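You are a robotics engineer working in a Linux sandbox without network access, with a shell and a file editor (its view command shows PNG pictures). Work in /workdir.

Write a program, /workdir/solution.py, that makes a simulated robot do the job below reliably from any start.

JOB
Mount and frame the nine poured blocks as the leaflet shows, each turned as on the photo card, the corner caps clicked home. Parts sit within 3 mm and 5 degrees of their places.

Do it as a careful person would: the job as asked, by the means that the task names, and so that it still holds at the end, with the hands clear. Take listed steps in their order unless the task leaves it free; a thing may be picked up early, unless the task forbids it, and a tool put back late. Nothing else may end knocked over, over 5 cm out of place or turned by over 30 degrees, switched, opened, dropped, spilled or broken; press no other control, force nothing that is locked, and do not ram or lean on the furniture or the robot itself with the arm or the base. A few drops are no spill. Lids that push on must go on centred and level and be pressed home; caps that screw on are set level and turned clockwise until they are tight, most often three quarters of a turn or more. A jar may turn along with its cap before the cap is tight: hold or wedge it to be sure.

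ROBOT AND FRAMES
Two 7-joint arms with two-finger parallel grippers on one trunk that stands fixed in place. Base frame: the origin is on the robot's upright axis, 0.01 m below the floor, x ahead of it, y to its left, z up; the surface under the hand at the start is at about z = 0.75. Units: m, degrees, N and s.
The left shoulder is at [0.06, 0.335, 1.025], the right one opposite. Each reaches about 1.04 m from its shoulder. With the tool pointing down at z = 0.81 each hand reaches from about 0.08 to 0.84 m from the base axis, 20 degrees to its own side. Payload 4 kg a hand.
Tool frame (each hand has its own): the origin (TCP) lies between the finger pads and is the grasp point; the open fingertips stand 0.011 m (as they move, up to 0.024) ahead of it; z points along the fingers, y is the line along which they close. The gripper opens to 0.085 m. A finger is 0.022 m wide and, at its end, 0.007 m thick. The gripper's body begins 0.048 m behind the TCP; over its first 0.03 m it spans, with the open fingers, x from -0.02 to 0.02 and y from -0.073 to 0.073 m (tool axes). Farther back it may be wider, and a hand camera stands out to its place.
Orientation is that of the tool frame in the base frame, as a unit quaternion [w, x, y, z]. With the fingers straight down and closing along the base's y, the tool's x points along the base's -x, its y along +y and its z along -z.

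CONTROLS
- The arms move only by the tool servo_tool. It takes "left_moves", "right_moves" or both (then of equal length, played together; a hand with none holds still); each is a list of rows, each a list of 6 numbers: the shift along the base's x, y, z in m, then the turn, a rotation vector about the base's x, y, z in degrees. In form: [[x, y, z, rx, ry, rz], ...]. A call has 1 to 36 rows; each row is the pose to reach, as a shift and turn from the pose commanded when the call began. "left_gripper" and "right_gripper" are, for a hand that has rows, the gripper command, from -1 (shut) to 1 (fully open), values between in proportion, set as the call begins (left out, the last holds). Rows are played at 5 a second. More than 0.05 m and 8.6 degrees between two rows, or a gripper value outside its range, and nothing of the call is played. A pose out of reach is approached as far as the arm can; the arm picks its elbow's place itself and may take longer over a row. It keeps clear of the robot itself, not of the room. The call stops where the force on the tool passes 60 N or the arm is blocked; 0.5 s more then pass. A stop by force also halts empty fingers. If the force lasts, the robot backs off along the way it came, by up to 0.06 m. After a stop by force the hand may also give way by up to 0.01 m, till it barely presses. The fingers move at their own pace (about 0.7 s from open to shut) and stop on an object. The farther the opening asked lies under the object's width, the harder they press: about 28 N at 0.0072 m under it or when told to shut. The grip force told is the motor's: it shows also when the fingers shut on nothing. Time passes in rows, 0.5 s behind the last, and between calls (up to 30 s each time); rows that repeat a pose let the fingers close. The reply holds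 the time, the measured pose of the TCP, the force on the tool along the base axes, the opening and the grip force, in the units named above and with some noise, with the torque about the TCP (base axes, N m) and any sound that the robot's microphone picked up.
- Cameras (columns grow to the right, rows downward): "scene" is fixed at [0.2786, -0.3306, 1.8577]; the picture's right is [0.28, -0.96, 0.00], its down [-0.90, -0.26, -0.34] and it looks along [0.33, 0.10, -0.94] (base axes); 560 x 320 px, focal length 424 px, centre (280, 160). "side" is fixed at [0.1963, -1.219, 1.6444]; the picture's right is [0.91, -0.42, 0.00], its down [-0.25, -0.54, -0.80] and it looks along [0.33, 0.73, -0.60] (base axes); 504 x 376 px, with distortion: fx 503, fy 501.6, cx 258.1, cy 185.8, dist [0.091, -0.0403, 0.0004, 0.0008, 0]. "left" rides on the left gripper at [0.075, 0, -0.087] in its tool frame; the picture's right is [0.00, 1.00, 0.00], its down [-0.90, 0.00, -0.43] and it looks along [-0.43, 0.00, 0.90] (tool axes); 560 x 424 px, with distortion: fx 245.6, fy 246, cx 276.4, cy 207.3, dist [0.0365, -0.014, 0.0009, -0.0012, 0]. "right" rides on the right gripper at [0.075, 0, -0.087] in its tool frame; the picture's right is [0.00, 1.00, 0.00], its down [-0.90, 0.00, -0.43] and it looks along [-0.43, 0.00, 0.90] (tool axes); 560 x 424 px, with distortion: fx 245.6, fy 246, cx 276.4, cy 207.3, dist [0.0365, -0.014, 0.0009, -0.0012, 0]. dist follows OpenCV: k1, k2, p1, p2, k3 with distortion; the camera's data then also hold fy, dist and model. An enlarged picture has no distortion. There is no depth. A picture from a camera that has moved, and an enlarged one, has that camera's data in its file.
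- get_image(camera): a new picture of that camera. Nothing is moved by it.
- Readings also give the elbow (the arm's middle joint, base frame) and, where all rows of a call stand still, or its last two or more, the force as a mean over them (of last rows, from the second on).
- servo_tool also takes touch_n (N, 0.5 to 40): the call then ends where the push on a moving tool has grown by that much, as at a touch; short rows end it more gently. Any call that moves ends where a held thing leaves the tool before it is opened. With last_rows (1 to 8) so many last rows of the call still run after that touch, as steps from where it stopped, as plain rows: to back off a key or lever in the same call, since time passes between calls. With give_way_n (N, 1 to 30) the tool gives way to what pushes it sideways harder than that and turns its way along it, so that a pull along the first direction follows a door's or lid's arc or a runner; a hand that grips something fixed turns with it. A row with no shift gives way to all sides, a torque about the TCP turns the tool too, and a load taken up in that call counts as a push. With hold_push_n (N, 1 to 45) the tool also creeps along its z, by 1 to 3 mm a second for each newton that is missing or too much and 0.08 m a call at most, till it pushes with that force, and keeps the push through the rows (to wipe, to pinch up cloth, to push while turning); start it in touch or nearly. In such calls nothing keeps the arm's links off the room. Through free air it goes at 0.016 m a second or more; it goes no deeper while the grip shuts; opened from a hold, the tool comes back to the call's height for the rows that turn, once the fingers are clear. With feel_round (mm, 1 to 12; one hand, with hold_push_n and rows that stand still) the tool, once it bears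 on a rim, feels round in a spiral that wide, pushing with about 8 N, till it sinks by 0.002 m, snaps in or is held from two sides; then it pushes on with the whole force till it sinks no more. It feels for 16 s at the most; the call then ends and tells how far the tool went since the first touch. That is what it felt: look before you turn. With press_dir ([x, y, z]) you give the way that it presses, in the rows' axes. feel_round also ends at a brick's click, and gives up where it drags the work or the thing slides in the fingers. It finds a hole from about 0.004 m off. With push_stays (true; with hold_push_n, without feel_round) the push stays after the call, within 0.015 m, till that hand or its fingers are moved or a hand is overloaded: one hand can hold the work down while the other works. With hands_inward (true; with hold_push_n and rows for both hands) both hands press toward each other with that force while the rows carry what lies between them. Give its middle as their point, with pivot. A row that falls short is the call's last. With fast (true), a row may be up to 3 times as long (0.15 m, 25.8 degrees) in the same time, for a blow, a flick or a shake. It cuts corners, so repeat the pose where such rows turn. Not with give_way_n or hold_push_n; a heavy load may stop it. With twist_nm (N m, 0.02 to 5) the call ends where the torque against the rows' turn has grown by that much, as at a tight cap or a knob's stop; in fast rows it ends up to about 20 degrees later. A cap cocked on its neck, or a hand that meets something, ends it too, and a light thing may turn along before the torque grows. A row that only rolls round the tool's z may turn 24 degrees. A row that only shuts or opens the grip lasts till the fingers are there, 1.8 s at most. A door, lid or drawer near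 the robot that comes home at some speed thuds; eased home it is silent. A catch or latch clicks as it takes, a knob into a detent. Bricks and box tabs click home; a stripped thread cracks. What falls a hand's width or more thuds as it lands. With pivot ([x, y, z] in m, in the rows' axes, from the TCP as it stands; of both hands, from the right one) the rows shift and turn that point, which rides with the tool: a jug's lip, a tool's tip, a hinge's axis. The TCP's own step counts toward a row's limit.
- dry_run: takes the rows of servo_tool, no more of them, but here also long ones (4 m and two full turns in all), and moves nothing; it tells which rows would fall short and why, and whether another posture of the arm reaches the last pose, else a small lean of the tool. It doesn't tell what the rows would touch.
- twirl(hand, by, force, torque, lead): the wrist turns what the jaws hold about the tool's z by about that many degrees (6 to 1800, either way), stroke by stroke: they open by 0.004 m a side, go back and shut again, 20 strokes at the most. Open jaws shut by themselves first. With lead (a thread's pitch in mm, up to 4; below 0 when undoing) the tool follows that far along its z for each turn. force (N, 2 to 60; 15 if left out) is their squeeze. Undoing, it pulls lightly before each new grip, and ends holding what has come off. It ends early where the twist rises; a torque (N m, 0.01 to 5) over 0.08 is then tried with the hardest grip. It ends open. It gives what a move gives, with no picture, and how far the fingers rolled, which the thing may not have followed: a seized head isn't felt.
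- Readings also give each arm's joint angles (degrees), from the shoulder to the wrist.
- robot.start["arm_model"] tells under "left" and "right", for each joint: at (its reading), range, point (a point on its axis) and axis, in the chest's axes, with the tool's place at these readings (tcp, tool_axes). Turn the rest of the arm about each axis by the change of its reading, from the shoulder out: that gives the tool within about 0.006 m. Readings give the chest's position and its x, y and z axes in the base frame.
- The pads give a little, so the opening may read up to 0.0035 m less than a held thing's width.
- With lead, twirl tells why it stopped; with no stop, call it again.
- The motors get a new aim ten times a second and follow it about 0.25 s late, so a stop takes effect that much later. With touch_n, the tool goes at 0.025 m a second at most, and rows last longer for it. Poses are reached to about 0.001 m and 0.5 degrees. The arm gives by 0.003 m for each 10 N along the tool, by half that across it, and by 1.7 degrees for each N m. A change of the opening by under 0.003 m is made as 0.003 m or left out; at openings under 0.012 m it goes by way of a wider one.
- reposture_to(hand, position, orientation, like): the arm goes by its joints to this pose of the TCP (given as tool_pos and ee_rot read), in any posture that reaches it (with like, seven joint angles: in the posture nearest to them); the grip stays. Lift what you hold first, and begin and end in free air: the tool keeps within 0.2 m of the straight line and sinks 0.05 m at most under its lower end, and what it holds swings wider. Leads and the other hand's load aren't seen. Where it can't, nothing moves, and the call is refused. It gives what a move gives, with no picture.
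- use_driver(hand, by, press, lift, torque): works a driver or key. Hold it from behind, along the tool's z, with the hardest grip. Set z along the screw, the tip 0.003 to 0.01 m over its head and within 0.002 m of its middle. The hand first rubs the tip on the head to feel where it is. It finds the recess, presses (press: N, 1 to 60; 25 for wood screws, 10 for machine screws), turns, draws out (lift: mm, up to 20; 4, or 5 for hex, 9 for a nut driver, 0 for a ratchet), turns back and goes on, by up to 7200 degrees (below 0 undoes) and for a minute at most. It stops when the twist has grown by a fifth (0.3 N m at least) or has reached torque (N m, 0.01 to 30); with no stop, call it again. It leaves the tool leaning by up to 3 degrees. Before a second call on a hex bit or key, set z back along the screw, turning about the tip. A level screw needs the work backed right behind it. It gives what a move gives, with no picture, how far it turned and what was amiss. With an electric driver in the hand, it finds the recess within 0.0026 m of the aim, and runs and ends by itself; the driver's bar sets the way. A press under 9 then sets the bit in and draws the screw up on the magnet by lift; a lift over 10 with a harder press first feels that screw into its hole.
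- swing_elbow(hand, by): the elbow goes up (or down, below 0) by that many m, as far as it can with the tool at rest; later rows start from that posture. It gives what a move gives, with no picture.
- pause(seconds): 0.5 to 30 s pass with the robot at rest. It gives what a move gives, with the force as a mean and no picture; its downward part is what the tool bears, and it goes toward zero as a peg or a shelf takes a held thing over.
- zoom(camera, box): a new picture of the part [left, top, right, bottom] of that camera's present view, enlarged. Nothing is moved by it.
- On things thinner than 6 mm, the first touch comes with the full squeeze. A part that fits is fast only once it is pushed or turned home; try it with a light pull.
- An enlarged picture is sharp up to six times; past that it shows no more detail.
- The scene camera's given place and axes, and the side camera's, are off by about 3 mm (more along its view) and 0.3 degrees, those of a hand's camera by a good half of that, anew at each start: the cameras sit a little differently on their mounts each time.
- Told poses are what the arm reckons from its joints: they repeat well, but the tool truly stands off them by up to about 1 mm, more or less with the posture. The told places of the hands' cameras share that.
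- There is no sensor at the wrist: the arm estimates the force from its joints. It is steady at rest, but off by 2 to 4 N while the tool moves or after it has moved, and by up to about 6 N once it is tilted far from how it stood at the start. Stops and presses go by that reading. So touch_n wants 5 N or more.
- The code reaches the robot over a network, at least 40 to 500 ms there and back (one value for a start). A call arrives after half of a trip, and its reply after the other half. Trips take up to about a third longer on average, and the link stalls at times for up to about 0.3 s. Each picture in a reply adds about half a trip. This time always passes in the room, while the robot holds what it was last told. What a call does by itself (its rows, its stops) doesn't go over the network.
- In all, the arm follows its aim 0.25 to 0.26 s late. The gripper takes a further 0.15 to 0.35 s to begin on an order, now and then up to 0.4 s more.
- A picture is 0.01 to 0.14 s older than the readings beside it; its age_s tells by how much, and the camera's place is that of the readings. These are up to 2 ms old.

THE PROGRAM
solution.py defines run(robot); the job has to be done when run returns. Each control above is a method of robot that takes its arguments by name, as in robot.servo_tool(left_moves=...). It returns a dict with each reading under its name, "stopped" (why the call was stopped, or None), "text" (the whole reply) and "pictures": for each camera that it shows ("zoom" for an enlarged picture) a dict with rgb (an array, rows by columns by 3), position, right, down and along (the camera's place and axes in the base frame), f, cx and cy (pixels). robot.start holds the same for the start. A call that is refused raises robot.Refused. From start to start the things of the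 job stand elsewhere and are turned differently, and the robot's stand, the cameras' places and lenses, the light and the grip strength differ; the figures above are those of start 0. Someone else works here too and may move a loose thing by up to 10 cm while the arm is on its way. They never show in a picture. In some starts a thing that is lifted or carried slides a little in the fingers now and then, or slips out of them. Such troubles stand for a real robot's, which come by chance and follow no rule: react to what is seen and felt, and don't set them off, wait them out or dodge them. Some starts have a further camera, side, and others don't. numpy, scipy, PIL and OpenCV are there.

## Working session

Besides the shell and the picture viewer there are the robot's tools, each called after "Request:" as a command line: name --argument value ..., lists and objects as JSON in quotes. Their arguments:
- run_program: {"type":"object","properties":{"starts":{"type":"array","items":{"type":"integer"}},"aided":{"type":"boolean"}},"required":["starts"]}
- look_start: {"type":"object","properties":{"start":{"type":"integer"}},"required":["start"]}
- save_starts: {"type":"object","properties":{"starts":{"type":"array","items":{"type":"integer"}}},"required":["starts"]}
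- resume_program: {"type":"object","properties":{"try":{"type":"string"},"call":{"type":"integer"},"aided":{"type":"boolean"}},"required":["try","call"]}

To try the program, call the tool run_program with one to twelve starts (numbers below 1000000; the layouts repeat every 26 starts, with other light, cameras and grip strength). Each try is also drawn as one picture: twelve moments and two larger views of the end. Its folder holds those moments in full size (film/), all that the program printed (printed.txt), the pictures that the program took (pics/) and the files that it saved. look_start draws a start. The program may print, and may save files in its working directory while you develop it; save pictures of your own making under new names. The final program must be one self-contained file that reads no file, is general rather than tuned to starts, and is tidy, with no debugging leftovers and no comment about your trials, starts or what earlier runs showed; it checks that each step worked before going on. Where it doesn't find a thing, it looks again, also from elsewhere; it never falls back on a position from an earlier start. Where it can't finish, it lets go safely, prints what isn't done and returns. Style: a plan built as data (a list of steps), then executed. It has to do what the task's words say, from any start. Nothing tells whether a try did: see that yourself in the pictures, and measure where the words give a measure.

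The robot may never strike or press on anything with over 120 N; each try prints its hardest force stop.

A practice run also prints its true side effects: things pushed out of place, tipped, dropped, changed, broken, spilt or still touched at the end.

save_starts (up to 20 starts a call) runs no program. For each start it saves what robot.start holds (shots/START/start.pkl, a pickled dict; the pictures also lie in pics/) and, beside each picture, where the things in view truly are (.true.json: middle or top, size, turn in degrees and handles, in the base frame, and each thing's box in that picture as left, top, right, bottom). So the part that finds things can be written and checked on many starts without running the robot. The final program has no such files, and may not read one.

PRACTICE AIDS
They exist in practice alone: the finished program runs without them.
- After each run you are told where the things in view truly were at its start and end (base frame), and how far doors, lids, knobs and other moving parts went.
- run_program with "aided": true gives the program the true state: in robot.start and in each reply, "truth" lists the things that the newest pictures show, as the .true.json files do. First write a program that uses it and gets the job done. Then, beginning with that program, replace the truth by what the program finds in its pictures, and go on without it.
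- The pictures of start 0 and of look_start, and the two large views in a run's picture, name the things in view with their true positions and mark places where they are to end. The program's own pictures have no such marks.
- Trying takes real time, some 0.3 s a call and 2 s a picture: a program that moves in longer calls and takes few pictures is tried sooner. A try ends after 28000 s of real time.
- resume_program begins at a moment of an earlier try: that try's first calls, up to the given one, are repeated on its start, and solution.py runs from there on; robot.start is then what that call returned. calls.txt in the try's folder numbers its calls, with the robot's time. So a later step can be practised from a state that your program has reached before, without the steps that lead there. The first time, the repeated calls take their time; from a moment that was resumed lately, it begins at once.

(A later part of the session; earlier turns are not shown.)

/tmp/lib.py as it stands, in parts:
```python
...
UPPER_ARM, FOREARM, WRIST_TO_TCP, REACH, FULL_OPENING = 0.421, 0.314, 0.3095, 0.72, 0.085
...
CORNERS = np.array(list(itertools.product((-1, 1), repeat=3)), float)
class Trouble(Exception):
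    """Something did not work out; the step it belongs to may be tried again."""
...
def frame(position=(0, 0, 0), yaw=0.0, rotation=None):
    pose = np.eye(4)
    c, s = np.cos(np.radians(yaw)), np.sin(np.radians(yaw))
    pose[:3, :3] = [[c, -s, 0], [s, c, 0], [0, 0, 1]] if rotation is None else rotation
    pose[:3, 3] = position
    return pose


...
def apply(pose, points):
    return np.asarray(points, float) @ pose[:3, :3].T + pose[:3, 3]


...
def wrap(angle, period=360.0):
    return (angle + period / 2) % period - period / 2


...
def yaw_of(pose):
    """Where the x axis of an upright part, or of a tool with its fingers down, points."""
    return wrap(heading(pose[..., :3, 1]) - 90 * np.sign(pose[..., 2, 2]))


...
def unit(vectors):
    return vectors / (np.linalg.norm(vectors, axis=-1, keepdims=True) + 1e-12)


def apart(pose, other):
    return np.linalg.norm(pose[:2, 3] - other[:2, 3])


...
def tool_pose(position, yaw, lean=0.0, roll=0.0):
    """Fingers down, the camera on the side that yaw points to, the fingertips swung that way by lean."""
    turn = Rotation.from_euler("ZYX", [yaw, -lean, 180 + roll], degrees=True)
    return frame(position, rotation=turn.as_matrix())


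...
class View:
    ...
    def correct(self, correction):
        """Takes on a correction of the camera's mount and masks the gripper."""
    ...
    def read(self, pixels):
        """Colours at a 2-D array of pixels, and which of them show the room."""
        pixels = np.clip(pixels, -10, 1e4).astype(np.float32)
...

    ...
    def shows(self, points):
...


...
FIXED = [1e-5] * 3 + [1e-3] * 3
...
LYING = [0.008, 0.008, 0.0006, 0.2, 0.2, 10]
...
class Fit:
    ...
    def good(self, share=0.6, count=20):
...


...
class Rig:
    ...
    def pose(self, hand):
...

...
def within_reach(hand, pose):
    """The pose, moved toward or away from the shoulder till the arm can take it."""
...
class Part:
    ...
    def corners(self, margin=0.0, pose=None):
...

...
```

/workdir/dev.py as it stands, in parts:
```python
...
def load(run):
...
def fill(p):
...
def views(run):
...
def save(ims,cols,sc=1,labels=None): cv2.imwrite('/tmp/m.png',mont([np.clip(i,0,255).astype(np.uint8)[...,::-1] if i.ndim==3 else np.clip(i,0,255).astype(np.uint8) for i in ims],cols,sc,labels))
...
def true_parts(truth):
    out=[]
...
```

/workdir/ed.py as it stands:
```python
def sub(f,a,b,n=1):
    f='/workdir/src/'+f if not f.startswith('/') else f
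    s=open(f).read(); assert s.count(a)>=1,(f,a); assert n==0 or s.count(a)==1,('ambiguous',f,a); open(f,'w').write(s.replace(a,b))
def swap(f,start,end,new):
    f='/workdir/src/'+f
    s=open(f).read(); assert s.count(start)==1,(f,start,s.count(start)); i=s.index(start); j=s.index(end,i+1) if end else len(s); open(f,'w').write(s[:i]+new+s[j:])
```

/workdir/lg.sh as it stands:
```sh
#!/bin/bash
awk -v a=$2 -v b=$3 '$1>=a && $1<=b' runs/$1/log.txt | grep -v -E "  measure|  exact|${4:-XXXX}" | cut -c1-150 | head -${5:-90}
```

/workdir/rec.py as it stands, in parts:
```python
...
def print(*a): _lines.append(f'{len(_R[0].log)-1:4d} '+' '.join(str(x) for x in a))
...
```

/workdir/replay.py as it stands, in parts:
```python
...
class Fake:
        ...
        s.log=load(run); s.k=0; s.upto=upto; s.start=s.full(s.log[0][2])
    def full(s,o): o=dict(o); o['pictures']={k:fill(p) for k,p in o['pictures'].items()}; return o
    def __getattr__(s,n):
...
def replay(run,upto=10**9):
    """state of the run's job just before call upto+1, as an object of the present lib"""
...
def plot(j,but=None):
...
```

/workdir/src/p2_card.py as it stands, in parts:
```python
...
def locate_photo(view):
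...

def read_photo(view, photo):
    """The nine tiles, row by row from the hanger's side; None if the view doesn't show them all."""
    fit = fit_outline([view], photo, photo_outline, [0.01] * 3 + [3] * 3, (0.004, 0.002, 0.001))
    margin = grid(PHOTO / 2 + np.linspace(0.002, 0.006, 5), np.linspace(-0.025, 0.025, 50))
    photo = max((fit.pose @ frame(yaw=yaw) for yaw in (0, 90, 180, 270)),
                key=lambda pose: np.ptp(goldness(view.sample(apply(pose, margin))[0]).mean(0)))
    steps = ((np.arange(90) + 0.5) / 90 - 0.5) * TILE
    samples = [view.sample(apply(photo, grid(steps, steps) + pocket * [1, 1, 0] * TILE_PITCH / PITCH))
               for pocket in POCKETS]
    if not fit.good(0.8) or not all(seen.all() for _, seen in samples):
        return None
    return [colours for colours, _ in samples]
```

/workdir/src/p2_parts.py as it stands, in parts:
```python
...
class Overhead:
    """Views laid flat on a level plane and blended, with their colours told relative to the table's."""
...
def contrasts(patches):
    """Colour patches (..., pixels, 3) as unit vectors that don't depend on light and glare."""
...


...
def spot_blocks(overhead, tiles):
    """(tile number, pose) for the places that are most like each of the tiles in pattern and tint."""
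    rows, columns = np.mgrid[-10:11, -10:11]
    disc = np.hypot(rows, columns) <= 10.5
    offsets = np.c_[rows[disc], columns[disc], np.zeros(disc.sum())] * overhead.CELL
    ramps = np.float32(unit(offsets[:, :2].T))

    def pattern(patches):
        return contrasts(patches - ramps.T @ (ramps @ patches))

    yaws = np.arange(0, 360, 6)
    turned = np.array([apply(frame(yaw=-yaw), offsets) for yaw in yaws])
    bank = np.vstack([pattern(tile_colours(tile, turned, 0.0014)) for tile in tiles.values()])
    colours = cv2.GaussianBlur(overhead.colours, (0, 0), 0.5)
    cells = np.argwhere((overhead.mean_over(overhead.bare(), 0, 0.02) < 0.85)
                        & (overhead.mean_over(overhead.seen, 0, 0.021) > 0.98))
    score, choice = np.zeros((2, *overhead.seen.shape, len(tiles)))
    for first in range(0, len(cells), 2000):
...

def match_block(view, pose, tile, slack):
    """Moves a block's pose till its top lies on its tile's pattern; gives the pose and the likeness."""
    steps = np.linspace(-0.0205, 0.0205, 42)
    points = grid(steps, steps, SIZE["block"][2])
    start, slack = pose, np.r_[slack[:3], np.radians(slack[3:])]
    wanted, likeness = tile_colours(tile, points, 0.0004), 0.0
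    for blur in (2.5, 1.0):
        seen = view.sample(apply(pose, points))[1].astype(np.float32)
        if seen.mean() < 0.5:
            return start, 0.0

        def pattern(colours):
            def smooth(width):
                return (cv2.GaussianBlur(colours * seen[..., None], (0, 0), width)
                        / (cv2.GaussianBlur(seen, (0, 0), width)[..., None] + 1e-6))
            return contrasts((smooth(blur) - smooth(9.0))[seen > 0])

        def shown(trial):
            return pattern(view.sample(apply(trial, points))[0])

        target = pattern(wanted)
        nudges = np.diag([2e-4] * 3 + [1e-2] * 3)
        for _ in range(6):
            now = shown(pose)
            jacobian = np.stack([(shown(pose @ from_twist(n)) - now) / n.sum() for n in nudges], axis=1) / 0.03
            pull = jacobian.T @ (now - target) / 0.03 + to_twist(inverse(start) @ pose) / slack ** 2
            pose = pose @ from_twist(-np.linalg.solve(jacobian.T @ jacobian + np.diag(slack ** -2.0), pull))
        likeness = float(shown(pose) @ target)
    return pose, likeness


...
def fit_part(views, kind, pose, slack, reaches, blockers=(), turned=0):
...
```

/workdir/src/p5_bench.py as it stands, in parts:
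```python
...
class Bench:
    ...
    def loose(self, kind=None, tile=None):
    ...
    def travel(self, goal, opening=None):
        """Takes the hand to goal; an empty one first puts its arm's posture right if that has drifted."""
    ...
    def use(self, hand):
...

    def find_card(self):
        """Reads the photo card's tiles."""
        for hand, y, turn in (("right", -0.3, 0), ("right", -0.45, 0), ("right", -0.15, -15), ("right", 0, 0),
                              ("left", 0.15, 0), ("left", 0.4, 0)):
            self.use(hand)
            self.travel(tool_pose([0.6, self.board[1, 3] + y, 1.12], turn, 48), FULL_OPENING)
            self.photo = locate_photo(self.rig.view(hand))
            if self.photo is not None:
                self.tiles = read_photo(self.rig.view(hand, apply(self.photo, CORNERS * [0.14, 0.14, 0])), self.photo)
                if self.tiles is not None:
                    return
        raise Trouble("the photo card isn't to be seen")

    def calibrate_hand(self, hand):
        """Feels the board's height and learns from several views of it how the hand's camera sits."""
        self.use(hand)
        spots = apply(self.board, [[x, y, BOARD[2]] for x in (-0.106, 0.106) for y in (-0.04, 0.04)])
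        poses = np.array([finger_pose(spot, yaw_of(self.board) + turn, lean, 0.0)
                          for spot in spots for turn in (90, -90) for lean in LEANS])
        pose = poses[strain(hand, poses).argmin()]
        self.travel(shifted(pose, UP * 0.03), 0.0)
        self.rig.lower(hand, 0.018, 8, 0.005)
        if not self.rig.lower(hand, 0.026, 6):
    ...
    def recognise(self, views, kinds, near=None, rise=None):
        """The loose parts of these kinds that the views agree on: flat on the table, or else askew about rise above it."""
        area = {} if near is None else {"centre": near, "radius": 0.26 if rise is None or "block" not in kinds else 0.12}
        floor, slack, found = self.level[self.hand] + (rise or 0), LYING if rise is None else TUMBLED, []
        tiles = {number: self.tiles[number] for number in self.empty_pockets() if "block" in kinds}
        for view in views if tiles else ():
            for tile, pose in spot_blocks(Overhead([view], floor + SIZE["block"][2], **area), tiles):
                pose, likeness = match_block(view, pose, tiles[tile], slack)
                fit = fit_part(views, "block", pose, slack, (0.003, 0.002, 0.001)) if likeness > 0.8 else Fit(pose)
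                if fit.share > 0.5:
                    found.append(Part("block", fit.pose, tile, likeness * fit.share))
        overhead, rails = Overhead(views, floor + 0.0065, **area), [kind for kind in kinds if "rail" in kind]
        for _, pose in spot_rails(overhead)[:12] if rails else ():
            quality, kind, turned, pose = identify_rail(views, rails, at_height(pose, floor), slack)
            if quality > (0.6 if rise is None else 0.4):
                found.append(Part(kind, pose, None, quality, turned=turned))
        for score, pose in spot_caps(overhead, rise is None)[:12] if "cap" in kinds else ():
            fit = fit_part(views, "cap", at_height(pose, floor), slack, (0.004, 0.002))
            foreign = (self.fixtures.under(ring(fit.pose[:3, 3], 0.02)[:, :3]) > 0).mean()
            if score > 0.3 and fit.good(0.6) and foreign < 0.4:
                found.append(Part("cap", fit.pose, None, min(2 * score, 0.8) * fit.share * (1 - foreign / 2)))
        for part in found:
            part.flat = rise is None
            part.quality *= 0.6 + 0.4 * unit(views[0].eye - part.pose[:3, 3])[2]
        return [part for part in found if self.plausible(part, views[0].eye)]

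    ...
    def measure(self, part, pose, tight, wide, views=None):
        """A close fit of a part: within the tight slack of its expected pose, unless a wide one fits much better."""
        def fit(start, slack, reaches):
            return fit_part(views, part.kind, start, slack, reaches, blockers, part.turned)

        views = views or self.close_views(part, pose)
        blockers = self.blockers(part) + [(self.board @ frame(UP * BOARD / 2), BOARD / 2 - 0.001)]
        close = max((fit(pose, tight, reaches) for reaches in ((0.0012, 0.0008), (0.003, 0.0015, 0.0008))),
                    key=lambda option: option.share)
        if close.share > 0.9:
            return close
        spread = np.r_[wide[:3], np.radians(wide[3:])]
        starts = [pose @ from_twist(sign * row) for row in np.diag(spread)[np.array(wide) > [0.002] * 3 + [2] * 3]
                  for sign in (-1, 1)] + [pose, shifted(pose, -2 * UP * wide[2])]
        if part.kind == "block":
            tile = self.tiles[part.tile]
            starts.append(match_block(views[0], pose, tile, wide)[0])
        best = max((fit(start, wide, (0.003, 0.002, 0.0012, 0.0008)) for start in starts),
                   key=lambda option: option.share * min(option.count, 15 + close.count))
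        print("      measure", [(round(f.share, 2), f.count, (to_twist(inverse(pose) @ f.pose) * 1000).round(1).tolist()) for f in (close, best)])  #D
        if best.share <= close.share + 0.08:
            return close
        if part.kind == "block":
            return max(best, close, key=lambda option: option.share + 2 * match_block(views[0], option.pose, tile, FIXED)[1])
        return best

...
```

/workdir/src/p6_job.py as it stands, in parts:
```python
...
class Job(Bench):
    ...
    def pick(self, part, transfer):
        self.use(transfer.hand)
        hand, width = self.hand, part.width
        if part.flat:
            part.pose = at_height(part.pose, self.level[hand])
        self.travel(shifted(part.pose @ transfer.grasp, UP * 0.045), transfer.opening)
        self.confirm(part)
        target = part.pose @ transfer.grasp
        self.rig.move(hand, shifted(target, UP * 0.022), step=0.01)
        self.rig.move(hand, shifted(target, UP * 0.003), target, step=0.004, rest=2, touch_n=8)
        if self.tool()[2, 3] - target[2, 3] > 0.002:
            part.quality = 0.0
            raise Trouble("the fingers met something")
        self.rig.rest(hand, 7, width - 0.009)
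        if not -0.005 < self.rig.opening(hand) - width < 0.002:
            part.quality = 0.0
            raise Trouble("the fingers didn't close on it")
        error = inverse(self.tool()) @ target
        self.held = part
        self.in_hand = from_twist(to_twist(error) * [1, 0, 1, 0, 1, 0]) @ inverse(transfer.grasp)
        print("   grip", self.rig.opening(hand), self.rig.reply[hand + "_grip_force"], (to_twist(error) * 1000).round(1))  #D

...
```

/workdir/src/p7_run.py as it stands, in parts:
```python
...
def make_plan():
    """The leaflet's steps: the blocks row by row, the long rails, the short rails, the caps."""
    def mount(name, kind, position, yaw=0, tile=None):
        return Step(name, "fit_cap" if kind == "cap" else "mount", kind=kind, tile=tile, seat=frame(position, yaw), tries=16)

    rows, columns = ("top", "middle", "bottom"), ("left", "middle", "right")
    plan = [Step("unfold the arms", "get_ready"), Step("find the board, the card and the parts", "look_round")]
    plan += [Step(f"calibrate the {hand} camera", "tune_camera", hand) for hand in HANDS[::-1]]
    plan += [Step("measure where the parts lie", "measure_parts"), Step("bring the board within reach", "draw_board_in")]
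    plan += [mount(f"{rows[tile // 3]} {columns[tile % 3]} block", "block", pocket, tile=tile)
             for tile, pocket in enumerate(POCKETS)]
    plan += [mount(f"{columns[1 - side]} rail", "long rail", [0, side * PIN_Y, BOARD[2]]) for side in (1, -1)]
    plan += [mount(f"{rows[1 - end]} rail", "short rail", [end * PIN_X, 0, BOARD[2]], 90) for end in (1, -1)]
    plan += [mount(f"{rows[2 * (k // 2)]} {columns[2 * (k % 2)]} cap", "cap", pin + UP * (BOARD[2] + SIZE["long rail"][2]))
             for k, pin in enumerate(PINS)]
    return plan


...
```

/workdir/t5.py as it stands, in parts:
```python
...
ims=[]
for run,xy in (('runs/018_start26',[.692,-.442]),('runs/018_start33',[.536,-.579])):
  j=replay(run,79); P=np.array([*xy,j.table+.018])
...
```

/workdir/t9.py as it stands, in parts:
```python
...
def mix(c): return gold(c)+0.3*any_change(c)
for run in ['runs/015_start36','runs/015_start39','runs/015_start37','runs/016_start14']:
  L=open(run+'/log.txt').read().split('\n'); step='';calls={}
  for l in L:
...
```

View /tmp/m.png

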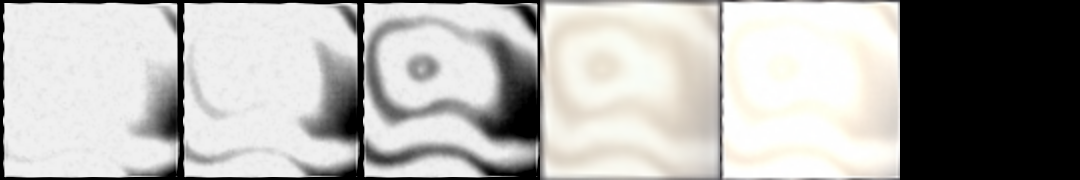

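```bash
cd /workdir && python3 - <<'E'
from ed import *
swap('p5_bench.py','    def find_card(','    def calibrate_hand(','''    def find_card(self):
        """Reads the photo card's tiles, each from a picture that doesn't overexpose it."""
        readings = []
        for hand, y, turn in (("right", -0.3, 0), ("right", -0.45, 0), ("right", -0.15, -15), ("right", 0, 0),
                              ("left", 0.15, 0), ("left", 0.4, 0)):
            self.use(hand)
            self.travel(within_reach(hand, tool_pose([0.6, self.board[1, 3] + y, 1.12], turn, 48)), FULL_OPENING)
            view = self.rig.view(hand)
            photo = locate_photo(view)
            if photo is None:
                continue
            for view in (self.rig.view(hand, apply(photo, CORNERS * [0.14, 0.14, 0])), view):
                tiles = read_photo(view, photo)
                if tiles is not None:
                    readings.append(tiles)
                    self.photo, self.tiles = photo, [min(versions, key=overexposure) for versions in zip(*readings)]
            if readings and not any(map(overexposure, self.tiles)):
                break
        if not readings:
            raise Trouble("the photo card isn't to be seen")

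''')
sub('p2_card.py','def read_photo(','''def overexposure(tile):
    """By how much more than a fifth of a tile is burnt out."""
    return max((np.median(tile, axis=-1) > 251).mean() - 0.2, 0.0)


def read_photo(''')
sub('p2_parts.py','''    ramps = np.float32(unit(offsets[:, :2].T))

    def pattern(patches):
        return contrasts(patches - ramps.T @ (ramps @ patches))
''','''    x, y = rows[disc], columns[disc]
    shading = np.linalg.qr(np.float32([x ** 0, x, y, x * x, x * y, y * y]).T)[0]

    def pattern(patches):
        return contrasts(patches - shading @ (shading.T @ patches))
''')
sub('p2_parts.py','''            return contrasts((smooth(blur) - smooth(9.0))[seen > 0])
''','''            detail = smooth(blur) - smooth(7.0)
            strength = np.sqrt(cv2.GaussianBlur((detail ** 2).sum(2), (0, 0), 5.0))[..., None]
            return contrasts((detail / (strength + 0.3 * np.median(strength) + 0.1))[seen > 0])
''')
sub('p2_parts.py','def match_block(view, pose, tile, slack):','def match_block(view, pose, tile, slack=FIXED):')
sub('p2_parts.py','''    start, slack = pose, np.r_[slack[:3], np.radians(slack[3:])]
''','''    start, rounds, slack = pose, 6 * (slack is not FIXED), np.r_[slack[:3], np.radians(slack[3:])]
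''')
sub('p2_parts.py','        for _ in range(6):\n            now','        for _ in range(rounds):\n            now')
sub('p5_bench.py','option.pose, tile, FIXED)','option.pose, tile)')
sub('p6_job.py','''        self.held = part
        self.in_hand = from''','''        self.held, self.phantoms = part, [phantom for phantom in self.phantoms if apart(phantom[2], part.pose) > 0.03]
        self.in_hand = from''')
E
cat > mkds.py <<'E'
from replay import *
D=[]
for run in ['runs/016_start0','runs/015_start37','runs/015_start39','runs/018_start33','runs/018_start26']:
    L=open(run+'/log.txt').read().split('\n')
    a=[int(l.split()[0]) for l in L if 'measure where' in l][0]
    b=min(int(l.split()[0]) for l in L if l.strip() and l.split()[0].isdigit() and int(l.split()[0])>a+10)
    j=replay(run,b); j.rig.robot=None; A=views(run)
    V=[v for v in A if a<v.call<=b and v.hand=='right']
    if '33' in run: j.tiles[4]=read_photo([v for v in A if v.call==9][0],j.photo)[4]; V+=[v for v in A if 10<v.call<20]
    for v in V: v.correct(j.rig.correction[v.hand])
    D.append((run,j,V))
pickle.dump(D,open('/tmp/ds2.pkl','wb'))
E
python3 mkds.py
cat > t6.py <<'E'
from dev import *
D=pickle.load(open('/tmp/ds2.pkl','rb'));good=[];bad=[];rot=[]
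for run,j,V in D:
    for v in V:
        tiles=dict(enumerate(j.tiles)); T={q.tile:q for q in true_parts(v.truth) if q.kind=='block'}; got=set()
        for t,p in spot_blocks(Overhead([v],j.table+.018),tiles):
            p,l=match_block(v,p,tiles[t],LYING)
            if l<.4: continue
            f=fit_part([v],'block',p,LYING,(.003,.002,.001))
            if t in T and apart(T[t].pose,f.pose)<.005 and abs(wrap(yaw_of(f.pose)-yaw_of(T[t].pose)))<6:
                if t not in got: good.append((l,f.share,t)); got.add(t); rot.append(max(match_block(v,p@frame(yaw=y),tiles[t])[1] for y in (90,180,270)))
            elif f.share>.5: bad.append((l,f.share,t))
        for t,q in T.items():
            if t not in got and v.shows(q.corners()).all(): print('miss',run,v.call,t)
print(len(good),np.array(sorted(good)[:8]).T,np.array(sorted(bad)[-8:]).T,max(rot),sep='\n')
E
python3 t6.py
```

```text
miss runs/015_start37 70 6
134
[[0.686 0.737 0.855 0.871 0.873 0.894 0.896 0.899]
 [1.    0.965 0.789 0.965 0.972 0.866 0.775 0.944]
 [4.    5.    8.    5.    5.    4.    4.    8.   ]]
[[0.603 0.603 0.607 0.61  0.611 0.616 0.622 0.793]
 [0.542 0.549 0.535 0.563 0.549 0.556 0.521 0.689]
 [1.    7.    7.    0.    0.    0.    0.    1.   ]]
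0.23374217748641968
```

```bash
cd /workdir && python3 - <<'E'
from ed import *
sub('p5_bench.py','if likeness > 0.8 else Fit(pose)\n                if fit.share > 0.5:','if likeness > 0.6 else Fit(pose)\n                if likeness * fit.share > 0.42:')
E
./lg.sh 018_start41 79 417 'align|board|grip|held|down|route|stopped|sits|confirm 0 (0.9|1)|[a-z] [0-9.]+$|no room' 40;  ./lg.sh 018_start33 79 417 'align|board|grip|held|down|route|stopped|sits|confirm 0 (0.9|1)|[a-z] [0-9.]+$|slipped' 40
cat > t12.py <<'E'
from replay import *
run='runs/018_start41'
j=replay(run,416)
print([(p.kind,p.turned,p.flat,p.pose[:3,3],round(yaw_of(p.pose)),round(p.quality,2)) for p in j.loose() if 'rail' in p.kind])
log=load(run)
print([(t['centre'],t['yaw'],t['tilt']) for t in log[416][2]['truth'] if 'rail' in t['name']])
save([plot(j),fill(list(log[416][2]['pictures'].values())[0])['rgb']],2,.8)
E
python3 t12.py
```

```text
  80    confirm 0 0.89 126 [ 0.9 -0.6 -0.9  0.4  1.3  2.8]
 111   INJECT block [ 0.689 -0.212  0.809] 8
 112 top middle block: it slipped out of the fingers
 117    drag [ 0.05046971 -0.18835554  0.        ] ['block']
 131    confirm 0 0.54 43 [-1.7  1.6 -0.1  0.9  0.2 47.9]
 131 top middle block: it isn't where it was
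 139    drag [ 0.05046971 -0.18835554  0.        ] []
 141    confirm 0 0.54 43 [-1.6  1.3 -0.1  1.   0.2 40.2]
 141 top middle block: it isn't where it was
 149    askew [(0.96, 0, [0.693, -0.215, 0.014], 27), (0.96, 0, [0.693, -0.215, 0.014], 27), (0.96, 0, [0.693, -0.215, 0.014], 27)]
 168    confirm 0 0.85 120 [ 0.4 -0.9 -0.7  0.9 -0.  -8.8]
 206    confirm 0 0.87 123 [-1.4  0.3 -0.2  0.3 -0.6 -9. ]
 253   INJECT block [ 0.586 -0.049  0.819] 9
 254 bottom left block: it slipped out of the fingers
 263    askew [(0.81, 0, [0.575, -0.048, 0.015], 4), (0.81, 0, [0.575, -0.048, 0.015], 4), (0.81, 0, [0.575, -0.048, 0.015], 4)]
 334   INJECT long rail [0.671 0.016 0.818] -3
 335 left rail: it slipped out of the fingers
 344    askew [(0.6, 0, [0.652, 0.017, 0.014], 3), (0.59, 0, [0.652, 0.017, 0.014], 3), (0.59, 0, [0.652, 0.017, 0.014], 3)]
 374    confirm 0 0.85 79 [-0.9  0.5 -0.  -0.3  0.4 -2.3]
 383   INJECT long rail [0.731 0.09  0.849] 0
 384 right rail: it slipped out of the fingers
 389    roll left 11 [array([  0.497,   0.397,   0.784, 134.433, -13.995,  46.781]), array([  0.503,   0.327,   0.782, 105.567, -13.995, -46.781])]
 392    confirm 2 0.9 139 [-0.8  0.9  0.  -0.6  0.3 -1.1]
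 402    !! {'right hand out of reach, approached as far as the arm can': 'row 24 (row 24: the arm would meet the other arm; short by 0.03 m and 5.0 de
 404    !! {'right hand out of reach, approached as far as the arm can': 'row 1 (row 1: the arm would meet the other arm; short by 0.014 m and 0.0 deg
 406    !! {'right hand out of reach, approached as far as the arm can': 'row 1 (row 1: the arm would meet the other arm; short by 0.017 m and 0.0 deg
 408    !! {'right hand out of reach, approached as far as the arm can': 'row 1 (row 1: the arm would meet the other arm; short by 0.017 m and 0.0 deg
 417 Not done: right rail; top rail; bottom rail; top left cap; top right cap; bottom left cap; bottom right cap
  97    askew [(0.91, 0, [0.687, -0.04, 0.016], 1), (0.9, 0, [0.687, -0.04, 0.016], 1), (0.9, 0, [0.687, -0.04, 0.016], 1)]
 113   INJECT block [ 0.692 -0.067  0.785] 0
 123    askew [(0.91, 0, [0.693, -0.065, 0.011], 2), (0.91, 0, [0.693, -0.065, 0.011], 2), (0.91, 0, [0.693, -0.065, 0.011], 2)]
 158   INJECT block [ 0.699 -0.128  0.784] 0
 168    askew [(0.97, 0, [0.701, -0.127, 0.011], 1), (0.97, 0, [0.701, -0.127, 0.011], 1), (0.97, 0, [0.701, -0.127, 0.011], 1)]
 186   INJECT block [ 0.701 -0.127  0.783] 0
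 196    askew [(0.97, 0, [0.701, -0.127, 0.012], 0), (0.97, 0, [0.701, -0.127, 0.012], 1), (0.97, 0, [0.701, -0.127, 0.012], 0)]
 224   INJECT block [ 0.702 -0.401  0.796] 6
 294    askew []
 319    askew []
 319 GAVE UP: hereTraceback (most recent call last):
  File "/workdir/t12.py", line 3, in <module>
    j=replay(run,416)
  File "/workdir/replay.py", line 25, in replay
    try: m._run(Fake(run,upto))
         ~~~~~~^^^^^^^^^^^^^^^^
  File "old", line 2037, in run
  File "old", line 2028, in carry_out
  File "old", line 1977, in mount
  File "old", line 1977, in <genexpr>
  File "old", line 1756, in insert
  File "old", line 1703, in hover
  File "old", line 1150, in travel
  File "old", line 1172, in cross
  File "old", line 833, in glide
  File "old", line 826, in move
  File "old", line 2118, in _play2
  File "old", line 808, in play
  File "/workdir/replay.py", line 12, in f
    s.k+=1; m,a,o=s.log[s.k]; assert m==n,(s.k,m,n)
                                     ^^^^
AssertionError: (86, 'get_image', 'servo_tool')
```

View /tmp/m.png

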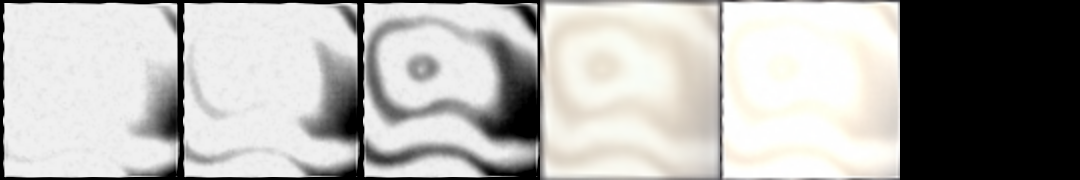

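```bash
cd /workdir && ls && wc -l src/*.py && cat build.sh && cat inject.py && cat rec.py
```

```text
build.sh
cal.pkl
dev.py
ed.py
ex_base.py
exp1.py
exp2.py
feas.py
geo0.py
geo1.py
inject.py
lg.sh
mkds.py
mkms.py
mont.py
moved.py
pics
rec.py
replay.py
runs
shots
show.py
slides.py
solution.py
src
start0
t1.py
t10.py
t11.py
t12.py
t2.py
t3.py
t4.py
t5.py
t6.py
t7.py
t8.py
t9.py
t_board.py
t_card.py
t_parts.py
tr.py
   452 src/p1_base.py
    61 src/p2_card.py
   266 src/p2_parts.py
   142 src/p3_rig.py
   175 src/p4_plan.py
   358 src/p5_bench.py
   552 src/p6_job.py
    54 src/p7_run.py
  2060 total
#!/bin/bash
cd /workdir
if [ "$1" = final ]; then cat src/p*.py | grep -v '#D$' > solution.py; else cat src/p*.py rec.py > solution.py; fi
python3 -B -c "import solution"

_P={'block':0.25,'long rail':0.6,'short rail':0.6,'cap':0.4}; _rng=np.random.default_rng(); _due=[None]; _n={}
_pick=Job.pick
def _pick2(self,part,transfer):
    _due[0]=None; _pick(self,part,transfer)
    if _rng.random()<_P[part.kind]: _due[0]=[self,int(_rng.integers(3,45)),part]
Job.pick=_pick2
_play=Rig.play
def _play2(self,hand,poses,opening=None,**o):
    d=_due[0]
    if d and d[0].held is d[2] and d[0].hand==hand:
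        if d[1]>len(poses): d[1]=max(1,d[1]-len(poses)-3)
        else:
            _due[0]=None; _play(self,hand,poses[:d[1]],opening,**o); a=self.aim[hand]; w=d[2].width
            j=d[0]; h=j.terrain().clearance(a@j.in_hand,underside(SIZE[d[2].kind],.01),j.table)
            r=_rng.uniform(-1,1)*(12 if d[2].kind=='block' else 62)*(h>.008 and (a@j.in_hand)[2,3]-j.table>.012)
            b=a@frame([0,0,.02])@from_twist([0,0,0,np.radians(r),0,0])@frame([0,0,-.02])
            if j.terrain().clearance(b,hand_points(.05),j.table)<.003 or not reachable(hand,b): b=a; r=0
            _play(self,hand,between(hand,[a,b],.02)); _play(self,hand,[b]*4,min(.085,w+.02))
            if abs(r)>30: _play(self,hand,[b@frame([0,0,-.06])]*2,fast=True); _play(self,hand,between(hand,[self.aim[hand],shifted(a,UP*.03)],.02))
            else: _play(self,hand,between(hand,[b,shifted(a,UP*.03)],.02))
            _play(self,hand,[self.aim[hand]]*6,w-.009); print('  INJECT',d[2].kind,a[:3,3].round(3),round(r))
            return 'the held thing left the tool'
    return _play(self,hand,poses,opening,**o)
Rig.play=_play2


import pickle as _pk, builtins as _bi, traceback as _tb
np.set_printoptions(legacy='1.25',suppress=True,linewidth=200)
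_lines=[]; _R=[None]
def print(*a): _lines.append(f'{len(_R[0].log)-1:4d} '+' '.join(str(x) for x in a))
class _Rec:
    def __init__(s, r): s._r=r; s.start=r.start; s.Refused=r.Refused; s.log=[('start',{},s._strip(r.start))]
    def _strip(s, o):
        o=dict(o); o['pictures']={k:{a:(b if a!='rgb' else None) for a,b in v.items()} for k,v in o.get('pictures',{}).items()}; return o
    def __getattr__(s, n):
        def f(**k):
            if len(s.log)>_LIMIT: raise KeyboardInterrupt
            try: o=getattr(s._r,n)(**k)
            except s.Refused as e:
                s.log.append((n,k,str(e))); print('REFUSED',n,e); raise
            s.log.append((n,k,s._strip(o)))
            if n not in('zoom','get_image'):
                x={a:b for a,b in o.items() if not a.startswith(('left_','right_','chest','text','time','truth','pictures','stopped','right joints','left joints'))}
                if o['stopped'] and 'as much as was asked' not in o['stopped']: x['stopped']=o['stopped']
                if x: print('   !!',x)
            return o
        return f
_LIMIT=1500
_run=run
_ready=Job.get_ready
def _seed(self,step):
    T=self.rig.robot.start.get('truth') or []
    B=[t for t in T if 'board' in t['name']]
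    if B and self.rig.robot.start['time_s']>1:
        b=frame(B[0]['centre'],B[0]['yaw']+90)@frame([-0.0115,0,-0.018])
        for st in make_plan():
            for t in T:
                if st.kind and st.kind.split()[-1] in t['name'] and np.linalg.norm(apply(b@st.seat,UP*SIZE[st.kind]/2)-t['centre'])<.005:
                    self.parts.append(Part(st.kind,b@st.seat,st.tile,1.0,seat=st.seat))
        for h in HANDS:
            if self.rig.pose(h)[2,3]<1: self.rig.lift(h,.15,.03)
    _ready(self,step)
Job.get_ready=_seed
def run(robot):
    r=_R[0]=_Rec(robot)
    try: _run(r)
    except KeyboardInterrupt: print('GAVE UP: here')
    except BaseException: print('CRASH: '+_tb.format_exc()[-700:])
    finally:
        _pk.dump(r.log,open('rec.pkl','wb')); open('log.txt','w').write('\n'.join(_lines)+'\n')
        _bi.print('\n'.join(l for l in _lines if l[5]!=' ' and (':' in l or 'framed' in l))[-900:])
_find=Job.find; _miss=[0]
def _find2(self,kind,tile):
    try: return _find(self,kind,tile)
    except Trouble as e:
        _miss[0]+='to be seen' in str(e)
        if _miss[0]>=1: raise KeyboardInterrupt
        raise
Job.find=_find2
```

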